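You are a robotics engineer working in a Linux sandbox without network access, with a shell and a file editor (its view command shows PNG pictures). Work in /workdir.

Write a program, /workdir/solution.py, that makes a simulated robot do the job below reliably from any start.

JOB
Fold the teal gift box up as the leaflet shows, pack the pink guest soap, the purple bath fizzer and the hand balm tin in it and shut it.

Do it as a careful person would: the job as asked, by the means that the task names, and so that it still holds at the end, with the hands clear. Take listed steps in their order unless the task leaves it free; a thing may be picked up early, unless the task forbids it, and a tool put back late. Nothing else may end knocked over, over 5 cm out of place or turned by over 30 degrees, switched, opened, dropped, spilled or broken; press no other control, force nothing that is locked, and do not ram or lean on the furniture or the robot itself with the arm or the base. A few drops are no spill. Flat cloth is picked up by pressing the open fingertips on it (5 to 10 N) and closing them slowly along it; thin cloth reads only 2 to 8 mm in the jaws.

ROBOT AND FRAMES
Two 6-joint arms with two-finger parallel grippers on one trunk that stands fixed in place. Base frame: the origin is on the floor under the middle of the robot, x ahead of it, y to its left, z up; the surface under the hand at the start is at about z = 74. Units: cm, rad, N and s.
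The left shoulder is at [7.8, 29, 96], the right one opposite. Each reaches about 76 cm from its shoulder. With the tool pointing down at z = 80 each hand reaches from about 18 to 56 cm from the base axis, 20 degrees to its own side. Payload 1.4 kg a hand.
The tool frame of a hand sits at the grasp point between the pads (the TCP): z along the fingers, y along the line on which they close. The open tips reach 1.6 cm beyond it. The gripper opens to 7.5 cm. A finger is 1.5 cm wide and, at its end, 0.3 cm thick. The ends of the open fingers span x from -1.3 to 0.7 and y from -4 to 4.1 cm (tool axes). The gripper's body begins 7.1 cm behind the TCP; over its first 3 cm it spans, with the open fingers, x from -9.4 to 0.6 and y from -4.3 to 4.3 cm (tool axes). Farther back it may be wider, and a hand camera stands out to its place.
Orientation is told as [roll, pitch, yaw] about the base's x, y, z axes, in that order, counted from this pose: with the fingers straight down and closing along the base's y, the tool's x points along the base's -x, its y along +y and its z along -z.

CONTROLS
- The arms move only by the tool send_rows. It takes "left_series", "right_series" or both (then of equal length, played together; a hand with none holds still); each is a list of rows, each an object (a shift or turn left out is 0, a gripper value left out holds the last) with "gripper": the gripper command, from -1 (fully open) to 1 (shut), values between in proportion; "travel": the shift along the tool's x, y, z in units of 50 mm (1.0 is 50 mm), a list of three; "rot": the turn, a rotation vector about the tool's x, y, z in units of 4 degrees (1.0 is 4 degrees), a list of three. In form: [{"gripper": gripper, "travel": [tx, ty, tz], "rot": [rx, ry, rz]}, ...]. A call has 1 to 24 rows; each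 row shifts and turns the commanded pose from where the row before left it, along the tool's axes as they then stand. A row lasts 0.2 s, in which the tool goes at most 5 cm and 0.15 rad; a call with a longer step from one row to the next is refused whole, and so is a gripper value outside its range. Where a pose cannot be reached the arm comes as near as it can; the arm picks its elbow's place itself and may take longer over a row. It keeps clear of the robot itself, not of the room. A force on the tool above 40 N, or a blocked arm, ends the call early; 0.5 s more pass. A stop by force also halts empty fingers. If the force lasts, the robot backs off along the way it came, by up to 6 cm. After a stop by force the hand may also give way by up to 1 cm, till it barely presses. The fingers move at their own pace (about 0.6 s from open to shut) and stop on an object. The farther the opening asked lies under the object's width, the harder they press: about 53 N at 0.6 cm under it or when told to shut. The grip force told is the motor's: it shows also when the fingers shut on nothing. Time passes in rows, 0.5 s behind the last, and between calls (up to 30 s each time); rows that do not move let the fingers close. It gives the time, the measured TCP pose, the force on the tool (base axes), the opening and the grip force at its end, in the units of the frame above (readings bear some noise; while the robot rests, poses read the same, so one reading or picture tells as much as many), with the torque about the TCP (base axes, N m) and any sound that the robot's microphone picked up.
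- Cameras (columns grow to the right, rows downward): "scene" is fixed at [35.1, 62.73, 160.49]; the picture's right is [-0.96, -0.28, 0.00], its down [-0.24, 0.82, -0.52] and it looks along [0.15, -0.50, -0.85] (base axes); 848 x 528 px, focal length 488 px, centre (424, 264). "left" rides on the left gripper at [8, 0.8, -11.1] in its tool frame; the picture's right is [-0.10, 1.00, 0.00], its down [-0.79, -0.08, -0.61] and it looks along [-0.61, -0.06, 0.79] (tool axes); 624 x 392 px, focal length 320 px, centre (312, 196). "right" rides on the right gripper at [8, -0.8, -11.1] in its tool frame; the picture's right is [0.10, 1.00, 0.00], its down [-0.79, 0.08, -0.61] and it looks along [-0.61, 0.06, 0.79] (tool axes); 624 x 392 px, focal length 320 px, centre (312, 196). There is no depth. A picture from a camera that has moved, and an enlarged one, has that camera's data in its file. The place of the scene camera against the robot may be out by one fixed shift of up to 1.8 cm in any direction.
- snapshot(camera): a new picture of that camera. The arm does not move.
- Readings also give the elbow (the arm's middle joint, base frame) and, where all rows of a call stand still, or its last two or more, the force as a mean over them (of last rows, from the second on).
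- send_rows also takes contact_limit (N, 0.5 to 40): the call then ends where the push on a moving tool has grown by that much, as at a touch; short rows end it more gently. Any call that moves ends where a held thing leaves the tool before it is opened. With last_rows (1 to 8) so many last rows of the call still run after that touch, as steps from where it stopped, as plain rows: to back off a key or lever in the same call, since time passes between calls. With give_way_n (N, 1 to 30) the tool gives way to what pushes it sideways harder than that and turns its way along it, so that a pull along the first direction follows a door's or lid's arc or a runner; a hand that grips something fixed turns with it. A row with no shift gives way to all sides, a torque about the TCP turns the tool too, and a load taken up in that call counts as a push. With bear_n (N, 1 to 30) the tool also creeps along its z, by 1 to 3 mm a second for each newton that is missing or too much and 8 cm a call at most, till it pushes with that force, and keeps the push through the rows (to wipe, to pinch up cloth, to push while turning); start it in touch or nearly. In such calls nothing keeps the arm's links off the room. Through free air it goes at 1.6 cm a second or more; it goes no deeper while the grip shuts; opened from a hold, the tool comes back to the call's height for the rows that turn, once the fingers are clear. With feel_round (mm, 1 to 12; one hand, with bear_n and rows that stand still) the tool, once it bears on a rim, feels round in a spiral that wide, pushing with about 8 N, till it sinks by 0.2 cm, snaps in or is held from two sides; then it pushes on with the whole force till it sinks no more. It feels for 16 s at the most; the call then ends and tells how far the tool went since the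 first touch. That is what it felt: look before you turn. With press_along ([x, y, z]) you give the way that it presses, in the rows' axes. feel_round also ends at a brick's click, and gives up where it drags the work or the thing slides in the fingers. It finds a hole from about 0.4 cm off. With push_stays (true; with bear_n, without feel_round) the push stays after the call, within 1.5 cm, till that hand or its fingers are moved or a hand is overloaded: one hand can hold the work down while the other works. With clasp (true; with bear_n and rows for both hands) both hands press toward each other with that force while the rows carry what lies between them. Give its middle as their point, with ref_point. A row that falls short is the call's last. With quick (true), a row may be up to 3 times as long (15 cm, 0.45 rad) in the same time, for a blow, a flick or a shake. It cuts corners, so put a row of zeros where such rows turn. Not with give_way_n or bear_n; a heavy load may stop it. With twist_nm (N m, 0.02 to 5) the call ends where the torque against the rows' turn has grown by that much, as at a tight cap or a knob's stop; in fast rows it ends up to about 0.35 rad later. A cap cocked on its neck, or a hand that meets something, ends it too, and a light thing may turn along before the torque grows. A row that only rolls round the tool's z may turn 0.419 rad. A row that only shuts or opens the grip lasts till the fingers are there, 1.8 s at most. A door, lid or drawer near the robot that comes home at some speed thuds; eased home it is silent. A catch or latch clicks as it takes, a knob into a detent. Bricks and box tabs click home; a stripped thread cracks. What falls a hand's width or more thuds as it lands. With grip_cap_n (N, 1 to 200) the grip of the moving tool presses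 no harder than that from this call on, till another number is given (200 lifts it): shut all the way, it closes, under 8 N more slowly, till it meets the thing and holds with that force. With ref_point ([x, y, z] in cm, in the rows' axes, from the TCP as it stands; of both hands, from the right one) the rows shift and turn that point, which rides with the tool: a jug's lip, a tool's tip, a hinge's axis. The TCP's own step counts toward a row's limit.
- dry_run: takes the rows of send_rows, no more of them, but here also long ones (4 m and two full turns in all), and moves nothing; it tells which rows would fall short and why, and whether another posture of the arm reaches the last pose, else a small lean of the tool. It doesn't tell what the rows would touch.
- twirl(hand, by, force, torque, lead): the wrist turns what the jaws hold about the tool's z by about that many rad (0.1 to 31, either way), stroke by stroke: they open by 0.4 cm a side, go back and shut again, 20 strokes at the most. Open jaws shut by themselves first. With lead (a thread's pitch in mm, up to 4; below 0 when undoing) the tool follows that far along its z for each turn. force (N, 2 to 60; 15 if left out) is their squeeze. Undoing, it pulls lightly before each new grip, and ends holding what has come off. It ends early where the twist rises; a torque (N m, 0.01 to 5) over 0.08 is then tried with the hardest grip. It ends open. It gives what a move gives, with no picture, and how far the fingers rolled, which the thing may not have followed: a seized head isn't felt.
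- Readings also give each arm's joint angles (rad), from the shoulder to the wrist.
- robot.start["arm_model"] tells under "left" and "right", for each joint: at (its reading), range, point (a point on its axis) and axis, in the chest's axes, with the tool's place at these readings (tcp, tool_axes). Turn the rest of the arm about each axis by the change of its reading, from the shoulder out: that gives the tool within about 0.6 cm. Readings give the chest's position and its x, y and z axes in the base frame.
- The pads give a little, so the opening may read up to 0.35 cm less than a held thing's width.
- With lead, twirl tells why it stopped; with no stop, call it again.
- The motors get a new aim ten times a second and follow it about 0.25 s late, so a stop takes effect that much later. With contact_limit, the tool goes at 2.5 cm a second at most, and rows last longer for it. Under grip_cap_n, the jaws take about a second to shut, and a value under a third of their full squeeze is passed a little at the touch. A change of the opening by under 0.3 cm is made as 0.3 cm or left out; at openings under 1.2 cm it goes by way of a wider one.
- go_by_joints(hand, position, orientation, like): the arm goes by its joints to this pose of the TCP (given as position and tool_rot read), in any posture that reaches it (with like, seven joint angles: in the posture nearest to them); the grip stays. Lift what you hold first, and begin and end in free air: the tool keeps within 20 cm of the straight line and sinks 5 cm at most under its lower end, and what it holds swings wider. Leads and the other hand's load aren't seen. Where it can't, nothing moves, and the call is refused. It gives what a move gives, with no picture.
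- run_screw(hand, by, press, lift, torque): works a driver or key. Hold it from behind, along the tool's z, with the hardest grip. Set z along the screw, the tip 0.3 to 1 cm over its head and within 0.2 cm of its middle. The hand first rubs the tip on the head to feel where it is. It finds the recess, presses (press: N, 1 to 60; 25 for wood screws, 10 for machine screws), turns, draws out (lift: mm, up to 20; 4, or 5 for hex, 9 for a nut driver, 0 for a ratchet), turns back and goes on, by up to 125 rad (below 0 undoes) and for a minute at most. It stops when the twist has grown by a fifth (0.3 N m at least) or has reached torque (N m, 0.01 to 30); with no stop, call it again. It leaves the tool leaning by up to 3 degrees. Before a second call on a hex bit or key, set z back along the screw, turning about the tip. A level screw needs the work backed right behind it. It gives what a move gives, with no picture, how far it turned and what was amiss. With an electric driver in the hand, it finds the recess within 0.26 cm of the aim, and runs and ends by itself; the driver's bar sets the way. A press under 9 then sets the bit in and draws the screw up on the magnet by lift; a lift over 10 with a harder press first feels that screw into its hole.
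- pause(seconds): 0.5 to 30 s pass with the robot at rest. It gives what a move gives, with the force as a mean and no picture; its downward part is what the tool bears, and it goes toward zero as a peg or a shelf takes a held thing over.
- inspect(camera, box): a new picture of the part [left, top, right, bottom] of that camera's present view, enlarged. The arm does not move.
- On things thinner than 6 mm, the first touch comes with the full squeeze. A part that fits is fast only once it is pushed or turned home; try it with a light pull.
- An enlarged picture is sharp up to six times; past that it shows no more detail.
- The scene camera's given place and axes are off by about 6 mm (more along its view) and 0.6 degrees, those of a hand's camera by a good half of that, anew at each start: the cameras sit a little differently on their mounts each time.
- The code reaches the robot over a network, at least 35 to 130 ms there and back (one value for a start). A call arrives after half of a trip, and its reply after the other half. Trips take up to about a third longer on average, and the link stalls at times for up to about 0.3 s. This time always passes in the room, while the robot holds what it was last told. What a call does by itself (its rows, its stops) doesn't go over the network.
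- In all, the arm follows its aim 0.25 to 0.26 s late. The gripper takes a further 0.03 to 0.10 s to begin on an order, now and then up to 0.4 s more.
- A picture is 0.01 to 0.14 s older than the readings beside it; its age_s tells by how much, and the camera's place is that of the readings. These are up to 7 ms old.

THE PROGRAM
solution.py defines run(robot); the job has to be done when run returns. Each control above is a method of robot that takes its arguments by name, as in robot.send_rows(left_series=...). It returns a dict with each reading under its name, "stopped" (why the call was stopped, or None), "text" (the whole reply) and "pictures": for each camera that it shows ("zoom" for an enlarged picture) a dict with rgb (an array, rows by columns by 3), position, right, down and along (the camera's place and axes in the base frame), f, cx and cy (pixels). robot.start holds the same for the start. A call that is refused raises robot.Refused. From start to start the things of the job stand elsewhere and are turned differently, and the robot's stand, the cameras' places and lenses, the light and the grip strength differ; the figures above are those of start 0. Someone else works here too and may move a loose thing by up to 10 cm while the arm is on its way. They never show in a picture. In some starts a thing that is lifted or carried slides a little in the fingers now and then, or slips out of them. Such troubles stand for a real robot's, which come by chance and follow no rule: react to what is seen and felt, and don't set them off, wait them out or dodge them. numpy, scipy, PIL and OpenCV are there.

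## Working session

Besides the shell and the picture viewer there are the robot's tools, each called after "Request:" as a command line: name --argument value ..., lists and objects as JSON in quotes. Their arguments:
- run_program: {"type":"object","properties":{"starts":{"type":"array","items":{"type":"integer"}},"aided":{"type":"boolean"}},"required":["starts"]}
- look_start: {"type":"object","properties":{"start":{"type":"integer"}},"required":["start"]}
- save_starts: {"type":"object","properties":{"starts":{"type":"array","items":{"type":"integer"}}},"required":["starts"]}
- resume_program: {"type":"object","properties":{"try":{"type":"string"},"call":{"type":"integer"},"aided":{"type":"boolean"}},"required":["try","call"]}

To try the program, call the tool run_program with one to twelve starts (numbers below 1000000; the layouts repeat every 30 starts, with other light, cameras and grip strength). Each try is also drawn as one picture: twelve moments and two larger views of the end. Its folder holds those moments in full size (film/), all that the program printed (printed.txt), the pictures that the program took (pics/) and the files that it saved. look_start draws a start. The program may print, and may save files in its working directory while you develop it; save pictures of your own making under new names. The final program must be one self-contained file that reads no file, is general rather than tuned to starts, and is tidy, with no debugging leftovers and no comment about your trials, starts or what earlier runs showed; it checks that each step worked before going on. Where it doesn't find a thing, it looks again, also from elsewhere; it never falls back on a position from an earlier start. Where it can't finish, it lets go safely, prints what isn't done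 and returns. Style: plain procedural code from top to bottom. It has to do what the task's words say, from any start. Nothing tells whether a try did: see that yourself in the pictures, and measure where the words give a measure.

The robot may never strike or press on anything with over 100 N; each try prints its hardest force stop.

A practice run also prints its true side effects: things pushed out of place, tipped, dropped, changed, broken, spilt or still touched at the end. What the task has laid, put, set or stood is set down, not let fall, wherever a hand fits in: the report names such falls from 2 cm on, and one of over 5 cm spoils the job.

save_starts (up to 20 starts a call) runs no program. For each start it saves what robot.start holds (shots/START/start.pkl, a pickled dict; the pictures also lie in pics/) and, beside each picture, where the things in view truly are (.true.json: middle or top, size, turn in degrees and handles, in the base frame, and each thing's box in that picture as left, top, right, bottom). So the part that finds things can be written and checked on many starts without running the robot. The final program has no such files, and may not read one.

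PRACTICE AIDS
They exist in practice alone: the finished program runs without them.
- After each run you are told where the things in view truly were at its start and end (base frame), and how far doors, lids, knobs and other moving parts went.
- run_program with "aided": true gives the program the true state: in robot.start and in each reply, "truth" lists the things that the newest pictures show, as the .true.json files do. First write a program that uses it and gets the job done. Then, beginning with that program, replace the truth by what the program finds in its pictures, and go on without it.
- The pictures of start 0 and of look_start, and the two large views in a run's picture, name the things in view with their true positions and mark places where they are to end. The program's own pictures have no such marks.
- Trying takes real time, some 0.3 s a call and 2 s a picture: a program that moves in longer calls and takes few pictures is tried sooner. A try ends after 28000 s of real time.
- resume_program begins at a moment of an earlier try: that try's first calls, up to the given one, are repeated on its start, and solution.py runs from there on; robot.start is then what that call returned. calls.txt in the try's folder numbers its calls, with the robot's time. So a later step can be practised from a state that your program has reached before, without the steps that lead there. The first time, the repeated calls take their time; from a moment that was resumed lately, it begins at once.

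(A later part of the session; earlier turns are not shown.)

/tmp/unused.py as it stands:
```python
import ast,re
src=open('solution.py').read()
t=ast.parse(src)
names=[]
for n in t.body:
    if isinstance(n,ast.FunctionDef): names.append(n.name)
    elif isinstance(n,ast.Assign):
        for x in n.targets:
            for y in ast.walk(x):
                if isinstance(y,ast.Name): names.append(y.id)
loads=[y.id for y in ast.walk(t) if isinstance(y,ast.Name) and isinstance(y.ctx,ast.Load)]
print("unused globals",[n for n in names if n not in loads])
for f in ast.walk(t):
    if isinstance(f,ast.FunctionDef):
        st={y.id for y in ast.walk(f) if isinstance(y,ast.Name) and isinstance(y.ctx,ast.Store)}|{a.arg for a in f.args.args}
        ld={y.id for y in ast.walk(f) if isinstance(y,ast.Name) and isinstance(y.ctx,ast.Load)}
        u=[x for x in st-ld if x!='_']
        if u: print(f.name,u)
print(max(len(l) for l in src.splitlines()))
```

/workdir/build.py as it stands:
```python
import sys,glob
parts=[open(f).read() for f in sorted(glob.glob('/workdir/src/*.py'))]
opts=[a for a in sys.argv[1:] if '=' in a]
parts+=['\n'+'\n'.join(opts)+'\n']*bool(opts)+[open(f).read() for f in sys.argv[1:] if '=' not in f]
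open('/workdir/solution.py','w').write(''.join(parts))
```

Request:
resume_program --try "118_start444" --call 270 --aided true

```text
start 444: the program ran to its end; ended at 599 s after 19 calls; force stops 0; side effects: none; picture: runs/129_start444/film.png
truly, at the start (base frame, cm): teal gift box middle [37.8, 15.4, 74.1], turned -11.0 degrees; pink guest soap middle [31.9, -9.1, 75.2], turned -78.0 degrees; teal gift box inside top [37.9, 15.6, 74.3], turned -11.0 degrees; purple bath fizzer middle [23.6, -4.3, 75.1], turned 38.0 degrees; hand balm tin middle [47.2, -12.9, 75.0], turned 87.0 degrees; teal gift box left side middle [25.7, 17.7, 74.1], turned to 0.0 degrees (shut 90.0, open 0.0); teal gift box left front ear middle [23.8, 7.1, 74.1], turned to -0.0 degrees (shut 90.0, open 0.0); teal gift box front wall middle [35.9, 4.8, 74.1], turned to -0.0 degrees (shut 90.0, open 0.0); teal gift box wall top middle [35.3, 1.8, 74.1], turned to -0.0 degrees (shut 90.0, open 0.0); teal gift box left back ear middle [27.7, 28.2, 74.1], turned to 0.0 degrees (shut 90.0, open 0.0); teal gift box back wall middle [39.8, 26.1, 74.1], turned to -0.0 degrees (shut 90.0, open 0.0); teal gift box inner wall middle [34.8, -1.0, 74.1], turned to -0.0 degrees (shut 90.0, open 0.0); teal gift box right side middle [50.0, 13.2, 74.1], turned to 0.0 degrees (shut 90.0, open 0.0); teal gift box right front ear middle [48.0, 2.6, 74.1], turned to -0.0 degrees (shut 90.0, open 0.0); teal gift box right back ear middle [51.9, 23.8, 74.1], turned to 0.0 degrees (shut 90.0, open 0.0); teal gift box left lid wing middle [30.7, 38.6, 74.1], turned to 0.0 degrees (shut 90.0, open 0.0)
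truly, at the end (base frame, cm): teal gift box middle [39.5, -6.0, 74.2], turned -7.0 degrees; pink guest soap middle [45.7, -37.2, 75.2], turned -180.0 degrees; teal gift box inside top [39.6, -5.9, 74.3], turned -7.0 degrees; hand balm tin middle [55.7, -37.5, 75.0], turned 76.0 degrees; teal gift box wall top middle [38.6, -13.8, 79.5], turned to 90.1 degrees (shut 90.0, open 0.0); teal gift box inner wall middle [38.7, -13.5, 76.8], turned to 89.1 degrees (shut 90.0, open 0.0); teal gift box front wall middle [38.6, -14.2, 76.8], turned to 89.5 degrees (shut 90.0, open 0.0); teal gift box left front ear middle [31.9, -13.0, 76.8], turned to 89.6 degrees (shut 90.0, open 0.0); teal gift box right front ear middle [45.3, -14.6, 76.8], turned to 89.6 degrees (shut 90.0, open 0.0); teal gift box left side middle [29.9, -4.9, 76.8], turned to 89.3 degrees (shut 90.0, open 0.0); teal gift box right side middle [49.2, -7.2, 76.8], turned to 89.3 degrees (shut 90.0, open 0.0); teal gift box left back ear middle [33.8, 2.7, 76.8], turned to 86.2 degrees (shut 90.0, open 0.0); teal gift box right back ear middle [47.2, 1.2, 76.8], turned to 85.3 degrees (shut 90.0, open 0.0); teal gift box back wall middle [40.8, 4.7, 74.2], turned to 0.0 degrees (shut 90.0, open 0.0); teal gift box left lid wing middle [30.9, 16.6, 74.2], turned to 1.3 degrees (shut 90.0, open 0.0); teal gift box lid flap middle [43.2, 24.7, 74.2], turned to 0.3 degrees (shut 90.0, open 0.0)
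truly, parts that move: teal gift box left side turns from 90 (shut) to 0 (open) degrees: 0 at the start, 0 to 90 on the way, 89.3 at the end; teal gift box left front ear turns from 90 (shut) to 0 (open) degrees: -0 at the start, -0 to 90 on the way, 89.6 at the end; teal gift box front wall turns from 90 (shut) to 0 (open) degrees: -0 at the start, -0 to 90.5 on the way, 89.5 at the end; teal gift box wall top turns from 90 (shut) to 0 (open) degrees: -0 at the start, -0 to 90.1 on the way, 90.1 at the end; teal gift box left back ear turns from 90 (shut) to 0 (open) degrees: 0 at the start, 0 to 86.3 on the way, 86.2 at the end; teal gift box back wall turns from 90 (shut) to 0 (open) degrees: -0 at the start, -0.7 to 0.1 on the way, 0 at the end; teal gift box inner wall turns from 90 (shut) to 0 (open) degrees: -0 at the start, -0 to 110.4 on the way, 89.1 at the end; teal gift box right side turns from 90 (shut) to 0 (open) degrees: 0 at the start, 0 to 90 on the way, 89.3 at the end
```

```bash
cd /workdir && d=$(ls -d runs/* | tail -1); echo $d; cut -c1-170 $d/steps.txt; python3 build.py; python3 /tmp/unused.py; diff old/clean_117.py solution.py
```

```text
runs/129_start444
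 576 slide_up:7 L[-0.4 4.3 0.5] F[0.1 -0.3 -25.9] box[0.4 1.] 1 t0 front=90 inner=110 fe-=90 top=70 be+=85 fe+=90 side-=90 be-=86 side+=90
 579 slide_up:10 R[-2.7 -7.1 2.3] F[-0.1 -0. -1.4] box[0.4 1.] 1 t0 
 581 retreat:2 L[-0.4 12.7 10.] F[-0.1 0.4 1.5] box[0.4 1.] 1 t0 
 grip right 0.85
 583 seat_tabs:7 R[-2.7 -7.1 2.3] F[-0.3 0.1 -5.9] box[0.4 1.] 0 t0 inner=106 top=74
 584 seat_tabs:7 R[-2.7 -7.2 2.2] F[-0.4 0.4 -11.7] box[0.4 1.] 0 t0 inner=102 top=78
 SOUND 586.4 heard: click, click
 586 seat_tabs:7 R[-2.9 -7.2 1.3] F[-1. -0.3 -10.5] box[0.3 1.] 0 t0 inner=100 top=81
 587 seat_tabs:10 R[-3. -7.1 1.3] F[0. -0.2 0.1] box[0.3 1.] 0 t0 
 589 let_go:2 R[-3.9 -7.3 4.9] F[-0. -0.3 1.2] box[0.3 1.] 0 t0 
 597 press_top:5 R[-0. -7.1 5.6] F[-0.8 0.6 -25.6] box[0.3 1.] 0 t0 inner=89 top=90
 599 press_top:6 R[-0. -7.1 8.7] F[-0.1 0.1 1.4] box[0.3 1.] 0 t0 
unused globals ['run']
139
876c876,878
<     for _ in range(4):
---
>     expected = {name: usual for name, (_, usual, _) in goal.items()}
>     for attempt in range(4):
>         seen = rig["box"]
878a881,882
>         if attempt and expected and rig["box"] is not seen:       # a half-made fold may spring open as the box is moved
>             look(rig, expected)
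885c889
<         look(rig, {name: usual for name, (_, usual, _) in goal.items()})
---
>         look(rig, expected)
1580,1584c1584
<     hand, tilted, level = "right", swing(aim(180, 20, 90), 8, 0), aim(180, 14, 0)
<     path = [way(rig, hand, (-2.4, v, z), rot, np.array([0, push, -press]), width, low_corner(rot, -width / 2))
<             for v, z, rot, push, press, width in ((-13.5, 6, tilted, 0, 0, 7.5), (-13, 3, tilted, 0, 0, 7.5), (-11, 3, tilted, 0, 0, 7.5),
<                                                   (-8.3, 4.4, tilted, 5.5, 0, 7.5), (-8.3, 4.4, tilted, 5.5, 0, 3.7),
<                                                   (-8.3, 4.4, level, 5.5, 3, 3.7), (-8.3, 3.4, level, 1.5, 6, 3.7))]
---
>     hand, tilted, level, begin = "right", swing(aim(180, 20, 90), 8, 0), aim(180, 14, 0), min(rig["folds"]["front"], 50)
1586,1587c1586,1597
<     transit(rig, {hand: path[0]})
<     glide(rig, {hand: path[1:]}, 0.7)
---
> 
>     def behind(angle, gap, force):
>         along, onward = spoke(heading(270), angle)
>         _, v, z = PANELS["front"]["crease"] + 5.3 * along
>         return way(rig, hand, (-2, v - gap, max(z - 1.2, 0.6)), tilted, force * unit(onward - along), 7.5)
> 
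>     path = [behind(begin, 1.8, 0), behind(begin, 0, 0)] + [behind(a, 0, 6) for a in np.linspace(begin, 60, 5)]
>     path += [way(rig, hand, (-2.4, -8.3, z), rot, np.array([0, push, -press]), width, low_corner(rot, -width / 2))
>              for z, rot, push, press, width in ((4.4, tilted, 5.5, 0, 7.5), (4.4, tilted, 5.5, 0, 3.7),
>                                                 (4.4, level, 5.5, 3, 3.7), (3.4, level, 1.5, 6, 3.7))]
>     transit(rig, {hand: plain(raised(path[0][0], 3), 7.5)})
>     glide(rig, {hand: path}, 0.7)
1593c1603
<     curled = rig["folds"]["front"] > 25 and rig["folds"]["top"] + rig["folds"]["inner"] > 85
---
>     curled = rig["folds"]["top"] + rig["folds"]["inner"] > 85
1618a1629,1656
> def slide_up(rig):
>     """Moves the loosened right fingers higher up the double wall. The left hand holds the floor
>     down meanwhile, since the inner wall springs out and clings to them."""
>     rot = aim(90, 40, 270)
>     rig["tip"]["left"] = low_corner(rot)
>     spot = way(rig, "left", (0, 4, 0.3), rot)[0]
>     transit(rig, {"left": plain(backed(spot, 13), 0)})
>     glide(rig, {"left": [plain(backed(spot, 0.5)), plain(spot), (spot, -24 * UP, None)]}, 1)
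>     grip(rig, "right", 3)
>     higher = way(rig, "right", (*tip_now(rig, "right")[:2], 2), aim(180, 14, 0))[0]
>     glide(rig, {"right": [(higher, lift * UP, None) for lift in (4, 4, 0)]}, 0.8)
>     retreat(rig, "left", 13)
> 
> 
> def seat_tabs(rig):
>     """Holds the double wall lightly and lets the fingers slide down it, till the inner wall's tabs click."""
>     hand, rot = "right", aim(180, 14, 0)
>     if not 0.7 < grip(rig, hand, 0, grip_cap_n=55) < 1.3:
>         raise RuntimeError("the inner wall didn't come down")
>     at = tip_now(rig, hand)[:2]
>     for force in (6, 12, 16, 20, 24, 28):
>         glide(rig, {hand: [way(rig, hand, (*at, tip_now(rig, hand)[2]), rot, -force * UP)] * 3}, 0.8, grip_cap_n=7)
>         if rig["clicks"] >= 2:
>             break
>     glide(rig, {hand: [plain(actual(rig, hand))]})
>     return at[1], force
> 
> 
1620c1658
<     """Makes the double wall and, holding it lightly, pushes down on it till the inner wall's tabs click."""
---
>     """Makes the double wall and locks it."""
1629,1638c1667,1674
<     if not 0.7 < grip(rig, hand, 0, grip_cap_n=55) < 1.3:
<         raise RuntimeError("the inner wall didn't come down")
<     at = tip_now(rig, hand)[:2]
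<     for force, squeeze in ((6, 7), (12, 7), (16, 7), (20, 7), (24, 7), (28, 7), (28, 5)):
<         glide(rig, {hand: [way(rig, hand, (*at, tip_now(rig, hand)[2]), rot, -force * UP)] * 3}, 0.8, grip_cap_n=squeeze)
<         if rig["clicks"] >= 2:
<             break
<     glide(rig, {hand: [plain(actual(rig, hand))]})
<     let_go(rig, hand)
<     press_top(rig, at[1], np.clip(force + 4, 25, 28))
---
>     v, force = seat_tabs(rig)
>     for _ in range(2):
>         if rig["clicks"] < 2:
>             slide_up(rig)
>             v, force = seat_tabs(rig)
>     let_go(rig, hand, 3 if rig["clicks"] else 7.5)
>     if rig["clicks"]:
>         press_top(rig, v, np.clip(force + 4, 25, 28))
```

```bash
cd /workdir && cp solution.py old/clean_130.py && cp -r src old/src_130 && grep -c "pickle\|truth" solution.py
```

```text
0
```

Request:
run_program --starts '[450,451,452,453,454,455,456,457,458,459,474]'

```text
start 450: the program ran to its end; ended at 900 s after 427 calls; force stops 0; side effects: none; picture: runs/130_start450/film.png
truly, at the start (base frame, cm): teal gift box middle [43.5, 18.0, 74.1], turned -11.0 degrees; pink guest soap middle [41.5, -5.8, 75.2], turned 159.0 degrees; teal gift box inside top [43.5, 18.2, 74.3], turned -11.0 degrees; purple bath fizzer middle [43.3, -21.9, 75.1], turned -155.0 degrees; hand balm tin middle [57.3, -14.0, 75.0], turned -154.0 degrees; teal gift box left side middle [31.4, 20.4, 74.1], turned to 0.0 degrees (shut 90.0, open 0.0); teal gift box left front ear middle [29.3, 9.9, 74.1], turned to -0.0 degrees (shut 90.0, open 0.0); teal gift box left back ear middle [33.6, 31.0, 74.1], turned to 0.0 degrees (shut 90.0, open 0.0); teal gift box front wall middle [41.4, 7.4, 74.1], turned to -0.0 degrees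 (shut 90.0, open 0.0); teal gift box back wall middle [45.6, 28.6, 74.1], turned to -0.0 degrees (shut 90.0, open 0.0); teal gift box wall top middle [40.8, 4.5, 74.1], turned to -0.0 degrees (shut 90.0, open 0.0); teal gift box inner wall middle [40.2, 1.6, 74.1], turned to -0.0 degrees (shut 90.0, open 0.0); teal gift box right side middle [55.6, 15.6, 74.1], turned to 0.0 degrees (shut 90.0, open 0.0); teal gift box left lid wing middle [36.7, 41.3, 74.1], turned to 0.0 degrees (shut 90.0, open 0.0); teal gift box right front ear middle [53.5, 5.0, 74.1], turned to -0.0 degrees (shut 90.0, open 0.0); teal gift box lid middle [47.7, 38.7, 74.1], turned to 0.0 degrees (shut 90.0, open 0.0)
truly, at the end (base frame, cm): teal gift box left lid wing middle [32.2, -6.0, 77.1], turned to 98.5 degrees (shut 90.0, open 0.0); teal gift box left side middle [31.5, -6.5, 76.8], turned to 89.7 degrees (shut 90.0, open 0.0); teal gift box lid middle [41.1, -5.1, 79.1], turned to 94.4 degrees (shut 90.0, open 0.0); teal gift box left back ear middle [33.8, 1.5, 76.8], turned to 89.5 degrees (shut 90.0, open 0.0); teal gift box wall top middle [41.7, -13.7, 79.4], turned to 93.5 degrees (shut 90.0, open 0.0); teal gift box inner wall middle [41.7, -13.3, 76.8], turned to 85.7 degrees (shut 90.0, open 0.0); teal gift box lid flap middle [41.7, -12.8, 76.6], turned to 85.3 degrees (shut 90.0, open 0.0); teal gift box front wall middle [41.7, -14.0, 76.8], turned to 89.5 degrees (shut 90.0, open 0.0); teal gift box back wall middle [40.5, 2.4, 76.8], turned to 87.8 degrees (shut 90.0, open 0.0); teal gift box right side middle [50.8, -5.1, 76.8], turned to 89.8 degrees (shut 90.0, open 0.0)
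truly, parts that move: teal gift box left side turns from 90 (shut) to 0 (open) degrees: 0 at the start, 0 to 161.6 on the way, 89.7 at the end; teal gift box left front ear turns from 90 (shut) to 0 (open) degrees: -0 at the start, -78.9 to 149.7 on the way, 89.6 at the end; teal gift box left back ear turns from 90 (shut) to 0 (open) degrees: 0 at the start, -78.9 to 159 on the way, 89.5 at the end; teal gift box front wall turns from 90 (shut) to 0 (open) degrees: -0 at the start, -1.1 to 90.5 on the way, 89.5 at the end; teal gift box back wall turns from 90 (shut) to 0 (open) degrees: -0 at the start, -1.4 to 90.5 on the way, 87.8 at the end; teal gift box wall top turns from 90 (shut) to 0 (open) degrees: -0 at the start, -0.1 to 97.3 on the way, 93.5 at the end; teal gift box inner wall turns from 90 (shut) to 0 (open) degrees: -0 at the start, -0 to 109.5 on the way, 85.7 at the end; teal gift box right side turns from 90 (shut) to 0 (open) degrees: 0 at the start, 0 to 161.6 on the way, 89.8 at the end
The box is folded, packed and shut.

start 451: the program ran to its end; ended at 1031 s after 486 calls; force stops 0; side effects: none; picture: runs/130_start451/film.png
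truly, at the start (base frame, cm): teal gift box middle [54.2, 24.8, 74.1], turned 31.0 degrees; pink guest soap middle [62.9, -3.1, 75.2], turned -98.0 degrees; teal gift box inside top [54.1, 25.0, 74.3], turned 31.0 degrees; purple bath fizzer middle [51.6, -2.7, 75.1], turned -151.0 degrees; hand balm tin middle [66.6, -12.1, 75.0], turned 176.0 degrees; teal gift box left side middle [43.6, 18.5, 74.1], turned to 0.0 degrees (shut 90.0, open 0.0); teal gift box left back ear middle [38.1, 27.7, 74.1], turned to 0.0 degrees (shut 90.0, open 0.0); teal gift box left front ear middle [49.2, 9.3, 74.1], turned to -0.0 degrees (shut 90.0, open 0.0); teal gift box back wall middle [48.6, 34.1, 74.1], turned to -0.0 degrees (shut 90.0, open 0.0); teal gift box left lid wing middle [33.4, 37.4, 74.1], turned to 0.0 degrees (shut 90.0, open 0.0); teal gift box front wall middle [59.8, 15.5, 74.1], turned to -0.0 degrees (shut 90.0, open 0.0); teal gift box lid middle [43.2, 42.9, 74.1], turned to 0.0 degrees (shut 90.0, open 0.0); teal gift box wall top middle [61.3, 13.0, 74.1], turned to -0.0 degrees (shut 90.0, open 0.0); teal gift box inner wall middle [62.8, 10.5, 74.1], turned to -0.0 degrees (shut 90.0, open 0.0); teal gift box right side middle [64.7, 31.2, 74.1], turned to 0.0 degrees (shut 90.0, open 0.0); teal gift box right back ear middle [59.1, 40.4, 74.1], turned to 0.0 degrees (shut 90.0, open 0.0)
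truly, at the end (base frame, cm): teal gift box left side middle [38.0, -6.7, 76.8], turned to 89.7 degrees (shut 90.0, open 0.0); teal gift box left lid wing middle [38.8, -6.2, 77.1], turned to 98.8 degrees (shut 90.0, open 0.0); teal gift box left back ear middle [40.6, 1.3, 76.8], turned to 89.5 degrees (shut 90.0, open 0.0); teal gift box lid middle [47.7, -5.5, 79.1], turned to 94.7 degrees (shut 90.0, open 0.0); teal gift box wall top middle [48.1, -14.1, 79.4], turned to 92.8 degrees (shut 90.0, open 0.0); teal gift box inner wall middle [48.1, -13.7, 76.8], turned to 86.4 degrees (shut 90.0, open 0.0); teal gift box lid flap middle [48.0, -13.2, 76.6], turned to 85.1 degrees (shut 90.0, open 0.0); teal gift box front wall middle [48.1, -14.4, 76.8], turned to 89.5 degrees (shut 90.0, open 0.0); teal gift box back wall middle [47.3, 2.0, 76.8], turned to 87.8 degrees (shut 90.0, open 0.0); teal gift box right side middle [57.3, -5.7, 76.8], turned to 89.7 degrees (shut 90.0, open 0.0)
truly, parts that move: teal gift box left side turns from 90 (shut) to 0 (open) degrees: 0 at the start, -5.4 to 161.2 on the way, 89.7 at the end; teal gift box left back ear turns from 90 (shut) to 0 (open) degrees: 0 at the start, -78.7 to 146.6 on the way, 89.5 at the end; teal gift box left front ear turns from 90 (shut) to 0 (open) degrees: -0 at the start, -78.7 to 144.1 on the way, 89.6 at the end; teal gift box back wall turns from 90 (shut) to 0 (open) degrees: -0 at the start, -1.1 to 90.5 on the way, 87.8 at the end; teal gift box left lid wing turns from 90 (shut) to 0 (open) degrees: 0 at the start, 0 to 172 on the way, 98.8 at the end; teal gift box front wall turns from 90 (shut) to 0 (open) degrees: -0 at the start, -1.4 to 90.5 on the way, 89.5 at the end; teal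 gift box lid turns from 90 (shut) to 0 (open) degrees: 0 at the start, -1.3 to 94.7 on the way, 94.7 at the end; teal gift box wall top turns from 90 (shut) to 0 (open) degrees: -0 at the start, -0.1 to 97.5 on the way, 92.8 at the end
Trouble with a side wall: the finger missed the card's edge.
Trouble with starting a crease of the lid: stopped in row 9 (right hand): the held thing left the tool; the commanded pose is now the measured one.
The box is folded, packed and shut.

start 452: the program ran to its end; ended at 947 s after 438 calls; force stops 0; side effects: none; picture: runs/130_start452/film.png
truly, at the start (base frame, cm): teal gift box middle [38.1, 13.1, 74.1], turned -27.0 degrees; pink guest soap middle [52.1, -16.4, 75.2], turned -11.0 degrees; teal gift box inside top [38.2, 13.2, 74.3], turned -27.0 degrees; purple bath fizzer middle [35.2, -14.7, 75.1], turned 91.0 degrees; hand balm tin middle [55.1, -6.9, 75.0], turned -87.0 degrees; teal gift box front wall middle [33.2, 3.4, 74.1], turned to -0.0 degrees (shut 90.0, open 0.0); teal gift box left side middle [27.2, 18.7, 74.1], turned to 0.0 degrees (shut 90.0, open 0.0); teal gift box left front ear middle [22.3, 9.1, 74.1], turned to -0.0 degrees (shut 90.0, open 0.0); teal gift box inner wall middle [30.5, -1.8, 74.1], turned to -0.0 degrees (shut 90.0, open 0.0); teal gift box wall top middle [31.8, 0.8, 74.1], turned to -0.0 degrees (shut 90.0, open 0.0); teal gift box back wall middle [43.1, 22.7, 74.1], turned to -0.0 degrees (shut 90.0, open 0.0); teal gift box right front ear middle [44.2, -2.1, 74.1], turned to -0.0 degrees (shut 90.0, open 0.0); teal gift box left back ear middle [32.1, 28.3, 74.1], turned to 0.0 degrees (shut 90.0, open 0.0); teal gift box right side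 middle [49.1, 7.5, 74.1], turned to 0.0 degrees (shut 90.0, open 0.0); teal gift box right back ear middle [54.0, 17.0, 74.1], turned to 0.0 degrees (shut 90.0, open 0.0); teal gift box lid middle [47.8, 31.9, 74.1], turned to 0.0 degrees (shut 90.0, open 0.0)
truly, at the end (base frame, cm): teal gift box left lid wing middle [33.3, -6.1, 77.1], turned to 98.4 degrees (shut 90.0, open 0.0); teal gift box left side middle [32.5, -6.6, 76.8], turned to 89.7 degrees (shut 90.0, open 0.0); teal gift box lid middle [42.1, -5.4, 79.1], turned to 94.6 degrees (shut 90.0, open 0.0); teal gift box left back ear middle [35.1, 1.4, 76.8], turned to 89.5 degrees (shut 90.0, open 0.0); teal gift box wall top middle [42.5, -14.0, 79.4], turned to 93.4 degrees (shut 90.0, open 0.0); teal gift box inner wall middle [42.5, -13.6, 76.8], turned to 85.9 degrees (shut 90.0, open 0.0); teal gift box lid flap middle [42.5, -13.1, 76.6], turned to 85.1 degrees (shut 90.0, open 0.0); teal gift box front wall middle [42.6, -14.3, 76.8], turned to 89.5 degrees (shut 90.0, open 0.0); teal gift box back wall middle [41.8, 2.1, 76.8], turned to 87.8 degrees (shut 90.0, open 0.0); teal gift box right side middle [51.8, -5.7, 76.8], turned to 90.0 degrees (shut 90.0, open 0.0)
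truly, parts that move: teal gift box front wall turns from 90 (shut) to 0 (open) degrees: -0 at the start, -1.1 to 90.5 on the way, 89.5 at the end; teal gift box left side turns from 90 (shut) to 0 (open) degrees: 0 at the start, 0 to 161.4 on the way, 89.7 at the end; teal gift box left front ear turns from 90 (shut) to 0 (open) degrees: -0 at the start, -78.9 to 149.6 on the way, 89.6 at the end; teal gift box inner wall turns from 90 (shut) to 0 (open) degrees: -0 at the start, -0 to 112.4 on the way, 85.9 at the end; teal gift box wall top turns from 90 (shut) to 0 (open) degrees: -0 at the start, -0 to 98.2 on the way, 93.4 at the end; teal gift box back wall turns from 90 (shut) to 0 (open) degrees: -0 at the start, -0.5 to 90.5 on the way, 87.8 at the end; teal gift box right front ear turns from 90 (shut) to 0 (open) degrees: -0 at the start, -78.9 to 123.9 on the way, 89.6 at the end; teal gift box left back ear turns from 90 (shut) to 0 (open) degrees: 0 at the start, -78.9 to 157.6 on the way, 89.5 at the end
The box is folded, packed and shut.

start 453: the program ran to its end; ended at 903 s after 428 calls; force stops 0; side effects: none; picture: runs/130_start453/film.png
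truly, at the start (base frame, cm): teal gift box middle [48.8, 18.4, 74.1], turned 22.0 degrees; pink guest soap middle [57.4, -26.8, 75.2], turned -153.0 degrees; teal gift box inside top [48.7, 18.6, 74.3], turned 22.0 degrees; purple bath fizzer middle [56.6, -13.9, 75.1], turned 150.0 degrees; hand balm tin middle [66.9, -18.8, 75.0], turned 170.0 degrees; teal gift box left side middle [37.4, 13.8, 74.1], turned to 0.0 degrees (shut 90.0, open 0.0); teal gift box left back ear middle [33.4, 23.8, 74.1], turned to 0.0 degrees (shut 90.0, open 0.0); teal gift box left front ear middle [41.4, 3.9, 74.1], turned to -0.0 degrees (shut 90.0, open 0.0); teal gift box left lid wing middle [30.4, 34.2, 74.1], turned to 0.0 degrees (shut 90.0, open 0.0); teal gift box back wall middle [44.8, 28.5, 74.1], turned to -0.0 degrees (shut 90.0, open 0.0); teal gift box front wall middle [52.8, 8.4, 74.1], turned to -0.0 degrees (shut 90.0, open 0.0); teal gift box lid middle [40.9, 38.0, 74.1], turned to -0.0 degrees (shut 90.0, open 0.0); teal gift box wall top middle [54.0, 5.6, 74.1], turned to -0.0 degrees (shut 90.0, open 0.0); teal gift box inner wall middle [55.0, 2.9, 74.1], turned to -0.0 degrees (shut 90.0, open 0.0); teal gift box right side middle [60.2, 23.0, 74.1], turned to 0.0 degrees (shut 90.0, open 0.0); teal gift box right back ear middle [56.2, 33.0, 74.1], turned to 0.0 degrees (shut 90.0, open 0.0)
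truly, at the end (base frame, cm): teal gift box left lid wing middle [34.0, -6.8, 77.2], turned to 98.8 degrees (shut 90.0, open 0.0); teal gift box left side middle [33.2, -7.3, 76.8], turned to 89.7 degrees (shut 90.0, open 0.0); teal gift box left back ear middle [36.0, 0.6, 76.8], turned to 89.5 degrees (shut 90.0, open 0.0); teal gift box lid middle [42.9, -6.4, 79.2], turned to 94.1 degrees (shut 90.0, open 0.0); teal gift box wall top middle [43.1, -14.9, 79.4], turned to 93.5 degrees (shut 90.0, open 0.0); teal gift box lid flap middle [43.1, -14.1, 76.7], turned to 85.6 degrees (shut 90.0, open 0.0); teal gift box inner wall middle [43.1, -14.5, 76.8], turned to 85.7 degrees (shut 90.0, open 0.0); teal gift box front wall middle [43.1, -15.2, 76.8], turned to 89.5 degrees (shut 90.0, open 0.0); teal gift box back wall middle [42.7, 1.2, 76.8], turned to 87.8 degrees (shut 90.0, open 0.0); teal gift box right side middle [52.6, -6.8, 76.8], turned to 89.8 degrees (shut 90.0, open 0.0)
truly, parts that move: teal gift box left side turns from 90 (shut) to 0 (open) degrees: 0 at the start, -5 to 160.9 on the way, 89.7 at the end; teal gift box left back ear turns from 90 (shut) to 0 (open) degrees: 0 at the start, -77.7 to 147.3 on the way, 89.5 at the end; teal gift box left front ear turns from 90 (shut) to 0 (open) degrees: -0 at the start, -77.8 to 155.7 on the way, 89.6 at the end; teal gift box left lid wing turns from 90 (shut) to 0 (open) degrees: 0 at the start, 0 to 171.9 on the way, 98.8 at the end; teal gift box back wall turns from 90 (shut) to 0 (open) degrees: -0 at the start, -0.8 to 90.5 on the way, 87.8 at the end; teal gift box front wall turns from 90 (shut) to 0 (open) degrees: -0 at the start, -0.9 to 90.5 on the way, 89.5 at the end; teal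 gift box lid turns from 90 (shut) to 0 (open) degrees: -0 at the start, -1.4 to 94.3 on the way, 94.1 at the end; teal gift box wall top turns from 90 (shut) to 0 (open) degrees: -0 at the start, -0.1 to 97.5 on the way, 93.5 at the end
The box is folded, packed and shut.

start 454: the program ran to its end; ended at 888 s after 417 calls; force stops 0; side effects: none; picture: runs/130_start454/film.png
truly, at the start (base frame, cm): teal gift box middle [44.8, 10.0, 74.1], turned 21.0 degrees; pink guest soap middle [28.5, -8.1, 75.2], turned 30.0 degrees; teal gift box inside top [44.8, 10.1, 74.3], turned 21.0 degrees; purple bath fizzer middle [62.3, -15.3, 75.1], turned -79.0 degrees; hand balm tin middle [44.8, -24.2, 75.0], turned 58.0 degrees; teal gift box left front ear middle [37.2, -4.5, 74.1], turned to -0.0 degrees (shut 90.0, open 0.0); teal gift box left side middle [33.3, 5.6, 74.1], turned to 0.0 degrees (shut 90.0, open 0.0); teal gift box left back ear middle [29.5, 15.6, 74.1], turned to 0.0 degrees (shut 90.0, open 0.0); teal gift box inner wall middle [50.8, -5.7, 74.1], turned to -0.0 degrees (shut 90.0, open 0.0); teal gift box wall top middle [49.7, -2.9, 74.1], turned to -0.0 degrees (shut 90.0, open 0.0); teal gift box front wall middle [48.7, -0.1, 74.1], turned to -0.0 degrees (shut 90.0, open 0.0); teal gift box left lid wing middle [26.7, 26.0, 74.1], turned to 0.0 degrees (shut 90.0, open 0.0); teal gift box back wall middle [41.0, 20.1, 74.1], turned to -0.0 degrees (shut 90.0, open 0.0); teal gift box lid middle [37.3, 29.7, 74.1], turned to 0.0 degrees (shut 90.0, open 0.0); teal gift box right side middle [56.3, 14.4, 74.1], turned to 0.0 degrees (shut 90.0, open 0.0); teal gift box right front ear middle [60.1, 4.3,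 74.1], turned to -0.0 degrees (shut 90.0, open 0.0)
truly, at the end (base frame, cm): teal gift box left lid wing middle [31.0, -6.3, 77.1], turned to 98.6 degrees (shut 90.0, open 0.0); teal gift box left side middle [30.3, -6.8, 76.8], turned to 89.7 degrees (shut 90.0, open 0.0); teal gift box lid middle [39.9, -5.6, 79.1], turned to 94.5 degrees (shut 90.0, open 0.0); teal gift box left back ear middle [32.8, 1.2, 76.8], turned to 89.5 degrees (shut 90.0, open 0.0); teal gift box wall top middle [40.3, -14.1, 79.4], turned to 93.8 degrees (shut 90.0, open 0.0); teal gift box inner wall middle [40.3, -13.8, 76.8], turned to 85.4 degrees (shut 90.0, open 0.0); teal gift box lid flap middle [40.3, -13.3, 76.6], turned to 85.2 degrees (shut 90.0, open 0.0); teal gift box front wall middle [40.4, -14.5, 76.8], turned to 89.5 degrees (shut 90.0, open 0.0); teal gift box back wall middle [39.5, 1.9, 76.8], turned to 87.8 degrees (shut 90.0, open 0.0); teal gift box right side middle [49.6, -5.8, 76.8], turned to 90.0 degrees (shut 90.0, open 0.0)
truly, parts that move: teal gift box left front ear turns from 90 (shut) to 0 (open) degrees: -0 at the start, -78.9 to 149.1 on the way, 89.6 at the end; teal gift box left side turns from 90 (shut) to 0 (open) degrees: 0 at the start, 0 to 161.6 on the way, 89.7 at the end; teal gift box left back ear turns from 90 (shut) to 0 (open) degrees: 0 at the start, -78.9 to 158.9 on the way, 89.5 at the end; teal gift box inner wall turns from 90 (shut) to 0 (open) degrees: -0 at the start, -0 to 109.8 on the way, 85.4 at the end; teal gift box wall top turns from 90 (shut) to 0 (open) degrees: -0 at the start, -0.1 to 97.5 on the way, 93.8 at the end; teal gift box front wall turns from 90 (shut) to 0 (open) degrees: -0 at the start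, -1 to 90.5 on the way, 89.5 at the end; teal gift box left lid wing turns from 90 (shut) to 0 (open) degrees: 0 at the start, 0 to 172 on the way, 98.6 at the end; teal gift box back wall turns from 90 (shut) to 0 (open) degrees: -0 at the start, -1.1 to 90.5 on the way, 87.8 at the end
The box is folded, packed and shut.

start 455: the program ran to its end; ended at 928 s after 431 calls; force stops 0; side effects: none; picture: runs/130_start455/film.png
truly, at the start (base frame, cm): teal gift box middle [40.3, 14.0, 74.1], turned -25.0 degrees; pink guest soap middle [27.7, -12.7, 75.2], turned -155.0 degrees; teal gift box inside top [40.4, 14.1, 74.3], turned -25.0 degrees; purple bath fizzer middle [46.4, -19.9, 75.1], turned 36.0 degrees; hand balm tin middle [51.9, -7.7, 75.0], turned -65.0 degrees; teal gift box left side middle [29.2, 19.2, 74.1], turned to 0.0 degrees (shut 90.0, open 0.0); teal gift box left front ear middle [24.6, 9.4, 74.1], turned to -0.0 degrees (shut 90.0, open 0.0); teal gift box front wall middle [35.7, 4.2, 74.1], turned to -0.0 degrees (shut 90.0, open 0.0); teal gift box wall top middle [34.5, 1.4, 74.1], turned to -0.0 degrees (shut 90.0, open 0.0); teal gift box left back ear middle [33.8, 28.9, 74.1], turned to 0.0 degrees (shut 90.0, open 0.0); teal gift box inner wall middle [33.2, -1.2, 74.1], turned to -0.0 degrees (shut 90.0, open 0.0); teal gift box back wall middle [44.9, 23.8, 74.1], turned to -0.0 degrees (shut 90.0, open 0.0); teal gift box right side middle [51.5, 8.7, 74.1], turned to 0.0 degrees (shut 90.0, open 0.0); teal gift box right front ear middle [46.9, -1.0, 74.1], turned to -0.0 degrees (shut 90.0, open 0.0); teal gift box left lid wing middle [39.3, 38.2, 74.1], turned to 0.0 degrees (shut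 90.0, open 0.0); teal gift box right back ear middle [56.0, 18.5, 74.1], turned to 0.0 degrees (shut 90.0, open 0.0)
truly, at the end (base frame, cm): teal gift box left lid wing middle [32.1, -6.3, 77.1], turned to 98.7 degrees (shut 90.0, open 0.0); teal gift box left side middle [31.3, -6.8, 76.8], turned to 89.7 degrees (shut 90.0, open 0.0); teal gift box lid middle [40.9, -5.8, 79.1], turned to 94.5 degrees (shut 90.0, open 0.0); teal gift box left back ear middle [34.0, 1.1, 76.8], turned to 89.5 degrees (shut 90.0, open 0.0); teal gift box wall top middle [41.1, -14.4, 79.4], turned to 93.5 degrees (shut 90.0, open 0.0); teal gift box inner wall middle [41.1, -14.0, 76.8], turned to 85.7 degrees (shut 90.0, open 0.0); teal gift box lid flap middle [41.1, -13.6, 76.6], turned to 85.3 degrees (shut 90.0, open 0.0); teal gift box front wall middle [41.1, -14.7, 76.8], turned to 89.5 degrees (shut 90.0, open 0.0); teal gift box back wall middle [40.8, 1.7, 76.8], turned to 87.8 degrees (shut 90.0, open 0.0); teal gift box right side middle [50.6, -6.3, 76.8], turned to 89.7 degrees (shut 90.0, open 0.0)
truly, parts that move: teal gift box left side turns from 90 (shut) to 0 (open) degrees: 0 at the start, 0 to 161.4 on the way, 89.7 at the end; teal gift box left front ear turns from 90 (shut) to 0 (open) degrees: -0 at the start, -78.9 to 149.2 on the way, 89.6 at the end; teal gift box front wall turns from 90 (shut) to 0 (open) degrees: -0 at the start, -1 to 90.5 on the way, 89.5 at the end; teal gift box wall top turns from 90 (shut) to 0 (open) degrees: -0 at the start, -0.1 to 97.6 on the way, 93.5 at the end; teal gift box left back ear turns from 90 (shut) to 0 (open) degrees: 0 at the start, -78.9 to 159 on the way, 89.5 at the end; teal gift box inner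 wall turns from 90 (shut) to 0 (open) degrees: -0 at the start, -0 to 110.1 on the way, 85.7 at the end; teal gift box back wall turns from 90 (shut) to 0 (open) degrees: -0 at the start, -1.2 to 90.5 on the way, 87.8 at the end; teal gift box right side turns from 90 (shut) to 0 (open) degrees: 0 at the start, 0 to 161.5 on the way, 89.7 at the end
The box is folded, packed and shut.

start 456: the program ran to its end; ended at 881 s after 417 calls; force stops 0; side effects: none; picture: runs/130_start456/film.png
truly, at the start (base frame, cm): teal gift box middle [41.8, 10.7, 74.1], turned 22.0 degrees; pink guest soap middle [35.2, -20.5, 75.2], turned 167.0 degrees; teal gift box inside top [41.7, 10.8, 74.3], turned 22.0 degrees; purple bath fizzer middle [34.1, -35.7, 75.1], turned 1.0 degrees; hand balm tin middle [60.3, -18.3, 75.0], turned -156.0 degrees; teal gift box left side middle [30.4, 6.0, 74.1], turned to 0.0 degrees (shut 90.0, open 0.0); teal gift box left front ear middle [34.5, -4.0, 74.1], turned to -0.0 degrees (shut 90.0, open 0.0); teal gift box left back ear middle [26.3, 15.9, 74.1], turned to 0.0 degrees (shut 90.0, open 0.0); teal gift box front wall middle [45.9, 0.7, 74.1], turned to -0.0 degrees (shut 90.0, open 0.0); teal gift box wall top middle [47.1, -2.1, 74.1], turned to -0.0 degrees (shut 90.0, open 0.0); teal gift box back wall middle [37.7, 20.7, 74.1], turned to -0.0 degrees (shut 90.0, open 0.0); teal gift box inner wall middle [48.2, -4.8, 74.1], turned to -0.0 degrees (shut 90.0, open 0.0); teal gift box left lid wing middle [23.2, 26.2, 74.1], turned to 0.0 degrees (shut 90.0, open 0.0); teal gift box lid middle [33.7, 30.2, 74.1], turned to 0.0 degrees (shut 90.0, open 0.0); teal gift box right side middle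 [53.2, 15.4, 74.1], turned to 0.0 degrees (shut 90.0, open 0.0); teal gift box right front ear middle [57.3, 5.4, 74.1], turned to -0.0 degrees (shut 90.0, open 0.0)
truly, at the end (base frame, cm): teal gift box left lid wing middle [31.6, -5.9, 77.1], turned to 98.6 degrees (shut 90.0, open 0.0); teal gift box left side middle [30.9, -6.4, 76.8], turned to 89.7 degrees (shut 90.0, open 0.0); teal gift box lid middle [40.5, -5.2, 79.1], turned to 94.5 degrees (shut 90.0, open 0.0); teal gift box left back ear middle [33.4, 1.6, 76.8], turned to 89.5 degrees (shut 90.0, open 0.0); teal gift box wall top middle [40.9, -13.7, 79.5], turned to 88.3 degrees (shut 90.0, open 0.0); teal gift box inner wall middle [40.9, -13.4, 76.9], turned to 90.9 degrees (shut 90.0, open 0.0); teal gift box lid flap middle [40.9, -12.9, 76.6], turned to 85.3 degrees (shut 90.0, open 0.0); teal gift box front wall middle [40.9, -14.1, 76.8], turned to 89.5 degrees (shut 90.0, open 0.0); teal gift box back wall middle [40.1, 2.4, 76.8], turned to 87.8 degrees (shut 90.0, open 0.0); teal gift box right side middle [50.2, -5.4, 76.8], turned to 90.0 degrees (shut 90.0, open 0.0)
truly, parts that move: teal gift box left side turns from 90 (shut) to 0 (open) degrees: 0 at the start, 0 to 161.6 on the way, 89.7 at the end; teal gift box left front ear turns from 90 (shut) to 0 (open) degrees: -0 at the start, -78.9 to 149.2 on the way, 89.6 at the end; teal gift box left back ear turns from 90 (shut) to 0 (open) degrees: 0 at the start, -78.9 to 161.7 on the way, 89.5 at the end; teal gift box front wall turns from 90 (shut) to 0 (open) degrees: -0 at the start, -1.5 to 90.5 on the way, 89.5 at the end; teal gift box wall top turns from 90 (shut) to 0 (open) degrees: -0 at the start, -0.1 to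 97.6 on the way, 88.3 at the end; teal gift box back wall turns from 90 (shut) to 0 (open) degrees: -0 at the start, -0.7 to 90.5 on the way, 87.8 at the end; teal gift box inner wall turns from 90 (shut) to 0 (open) degrees: -0 at the start, -0 to 107.8 on the way, 90.9 at the end; teal gift box left lid wing turns from 90 (shut) to 0 (open) degrees: 0 at the start, 0 to 172 on the way, 98.6 at the end
The box is folded, packed and shut.

start 457: the program ran to its end; ended at 976 s after 455 calls; force stops 0; side effects: none; picture: runs/130_start457/film.png
truly, at the start (base frame, cm): teal gift box middle [38.5, 31.3, 74.1], turned -35.0 degrees; pink guest soap middle [36.0, -3.5, 75.2], turned 18.0 degrees; teal gift box inside top [38.6, 31.4, 74.3], turned -35.0 degrees; purple bath fizzer middle [45.2, 2.2, 75.1], turned 44.0 degrees; hand balm tin middle [54.6, -18.2, 75.0], turned 67.0 degrees; teal gift box front wall middle [32.2, 22.5, 74.1], turned to -0.0 degrees (shut 90.0, open 0.0); teal gift box wall top middle [30.5, 20.0, 74.1], turned to -0.0 degrees (shut 90.0, open 0.0); teal gift box inner wall middle [28.8, 17.6, 74.1], turned to -0.0 degrees (shut 90.0, open 0.0); teal gift box left front ear middle [22.2, 29.6, 74.1], turned to -0.0 degrees (shut 90.0, open 0.0); teal gift box right front ear middle [42.3, 15.4, 74.1], turned to -0.0 degrees (shut 90.0, open 0.0); teal gift box left side middle [28.4, 38.4, 74.1], turned to 0.0 degrees (shut 90.0, open 0.0); teal gift box right side middle [48.5, 24.2, 74.1], turned to 0.0 degrees (shut 90.0, open 0.0); teal gift box back wall middle [44.7, 40.1, 74.1], turned to -0.0 degrees (shut 90.0, open 0.0); teal gift box left back ear middle [34.7, 47.2, 74.1], turned to 0.0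 degrees (shut 90.0, open 0.0); teal gift box right back ear middle [54.7, 32.9, 74.1], turned to 0.0 degrees (shut 90.0, open 0.0); teal gift box lid middle [50.7, 48.5, 74.1], turned to 0.0 degrees (shut 90.0, open 0.0)
truly, at the end (base frame, cm): teal gift box left lid wing middle [32.6, -5.6, 77.2], turned to 98.8 degrees (shut 90.0, open 0.0); teal gift box left side middle [31.9, -6.1, 76.8], turned to 89.7 degrees (shut 90.0, open 0.0); teal gift box lid middle [41.4, -4.7, 79.2], turned to 94.0 degrees (shut 90.0, open 0.0); teal gift box left back ear middle [34.2, 1.9, 76.8], turned to 89.5 degrees (shut 90.0, open 0.0); teal gift box wall top middle [42.1, -13.2, 79.4], turned to 90.7 degrees (shut 90.0, open 0.0); teal gift box lid flap middle [42.0, -12.4, 76.8], turned to 85.8 degrees (shut 90.0, open 0.0); teal gift box inner wall middle [42.1, -12.8, 76.8], turned to 88.5 degrees (shut 90.0, open 0.0); teal gift box front wall middle [42.1, -13.5, 76.8], turned to 89.5 degrees (shut 90.0, open 0.0); teal gift box back wall middle [40.9, 2.9, 76.8], turned to 87.8 degrees (shut 90.0, open 0.0); teal gift box right side middle [51.1, -4.6, 76.8], turned to 89.7 degrees (shut 90.0, open 0.0)
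truly, parts that move: teal gift box front wall turns from 90 (shut) to 0 (open) degrees: -0 at the start, -2.4 to 90.5 on the way, 89.5 at the end; teal gift box wall top turns from 90 (shut) to 0 (open) degrees: -0 at the start, -0.1 to 98.2 on the way, 90.7 at the end; teal gift box inner wall turns from 90 (shut) to 0 (open) degrees: -0 at the start, -0 to 105.2 on the way, 88.5 at the end; teal gift box left front ear turns from 90 (shut) to 0 (open) degrees: -0 at the start, -78.9 to 147.4 on the way, 89.6 at the end; teal gift box right front ear turns from 90 (shut) to 0 (open) degrees: -0 at the start, -78.9 to 118 on the way, 89.6 at the end; teal gift box left side turns from 90 (shut) to 0 (open) degrees: 0 at the start, 0 to 161.6 on the way, 89.7 at the end; teal gift box right side turns from 90 (shut) to 0 (open) degrees: 0 at the start, 0 to 161.6 on the way, 89.7 at the end; teal gift box back wall turns from 90 (shut) to 0 (open) degrees: -0 at the start, -1.1 to 90.5 on the way, 87.8 at the end
The box is folded, packed and shut.

start 458: the program ran to its end; ended at 1003 s after 487 calls; force stops 0; side effects: none; picture: runs/130_start458/film.png
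truly, at the start (base frame, cm): teal gift box middle [53.0, 31.0, 74.1], turned 126.0 degrees; pink guest soap middle [57.4, -9.9, 75.2], turned 166.0 degrees; teal gift box inside top [52.9, 30.9, 74.3], turned 126.0 degrees; purple bath fizzer middle [33.7, -15.8, 75.1], turned -110.0 degrees; hand balm tin middle [51.2, -17.9, 75.0], turned 108.0 degrees; teal gift box right lid wing middle [29.1, 27.4, 74.1], turned to 0.0 degrees (shut 90.0, open 0.0); teal gift box lid middle [36.0, 18.5, 74.1], turned to 0.0 degrees (shut 90.0, open 0.0); teal gift box right back ear middle [37.1, 34.6, 74.1], turned to 0.0 degrees (shut 90.0, open 0.0); teal gift box back wall middle [44.3, 24.6, 74.1], turned to -0.0 degrees (shut 90.0, open 0.0); teal gift box lid flap middle [28.1, 12.7, 74.1], turned to 0.0 degrees (shut 90.0, open 0.0); teal gift box left lid wing middle [42.4, 9.3, 74.1], turned to 0.0 degrees (shut 90.0, open 0.0); teal gift box right side middle [45.7, 40.9, 74.1], turned to 0.0 degrees (shut 90.0, open 0.0); teal gift box left back ear middle [51.6, 14.7, 74.1], turned to 0.0 degrees (shut 90.0, open 0.0); teal gift box left side middle [60.3, 21.1, 74.1], turned to -0.0 degrees (shut 90.0, open 0.0); teal gift box right front ear middle [54.4, 47.3, 74.1], turned to -0.0 degrees (shut 90.0, open 0.0); teal gift box front wall middle [61.8, 37.4, 74.1], turned to -0.0 degrees (shut 90.0, open 0.0)
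truly, at the end (base frame, cm): teal gift box left lid wing middle [31.9, -6.2, 77.4], turned to 98.6 degrees (shut 90.0, open 0.0); teal gift box left side middle [31.2, -6.7, 76.8], turned to 89.7 degrees (shut 90.0, open 0.0); teal gift box lid middle [40.8, -5.4, 79.4], turned to 92.8 degrees (shut 90.0, open 0.0); teal gift box left back ear middle [33.7, 1.3, 76.8], turned to 89.5 degrees (shut 90.0, open 0.0); teal gift box wall top middle [41.2, -14.0, 79.5], turned to 88.8 degrees (shut 90.0, open 0.0); teal gift box lid flap middle [41.2, -13.2, 77.1], turned to 87.0 degrees (shut 90.0, open 0.0); teal gift box inner wall middle [41.2, -13.6, 76.9], turned to 90.4 degrees (shut 90.0, open 0.0); teal gift box front wall middle [41.2, -14.3, 76.8], turned to 89.5 degrees (shut 90.0, open 0.0); teal gift box back wall middle [40.4, 2.1, 76.8], turned to 87.7 degrees (shut 90.0, open 0.0); teal gift box right side middle [50.5, -5.6, 76.8], turned to 89.7 degrees (shut 90.0, open 0.0)
truly, parts that move: teal gift box right lid wing turns from 90 (shut) to 0 (open) degrees: 0 at the start, 0 to 172 on the way, 99.1 at the end; teal gift box lid turns from 90 (shut) to 0 (open) degrees: 0 at the start, -1.1 to 94.6 on the way, 92.8 at the end; teal gift box right back ear turns from 90 (shut) to 0 (open) degrees: 0 at the start, -78.9 to 119.3 on the way, 89.5 at the end; teal gift box back wall turns from 90 (shut) to 0 (open) degrees: -0 at the start, -1.7 to 90.5 on the way, 87.7 at the end; teal gift box lid flap turns from 90 (shut) to 0 (open) degrees: 0 at the start, 0 to 131.3 on the way, 87 at the end; teal gift box left lid wing turns from 90 (shut) to 0 (open) degrees: 0 at the start, 0 to 172 on the way, 98.6 at the end; teal gift box right side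 turns from 90 (shut) to 0 (open) degrees: 0 at the start, 0 to 161.6 on the way, 89.7 at the end; teal gift box left back ear turns from 90 (shut) to 0 (open) degrees: 0 at the start, -78.9 to 150.6 on the way, 89.5 at the end
The box is folded, packed and shut.

start 459: the program ran to its end; ended at 912 s after 422 calls; force stops 0; side effects: none; picture: runs/130_start459/film.png
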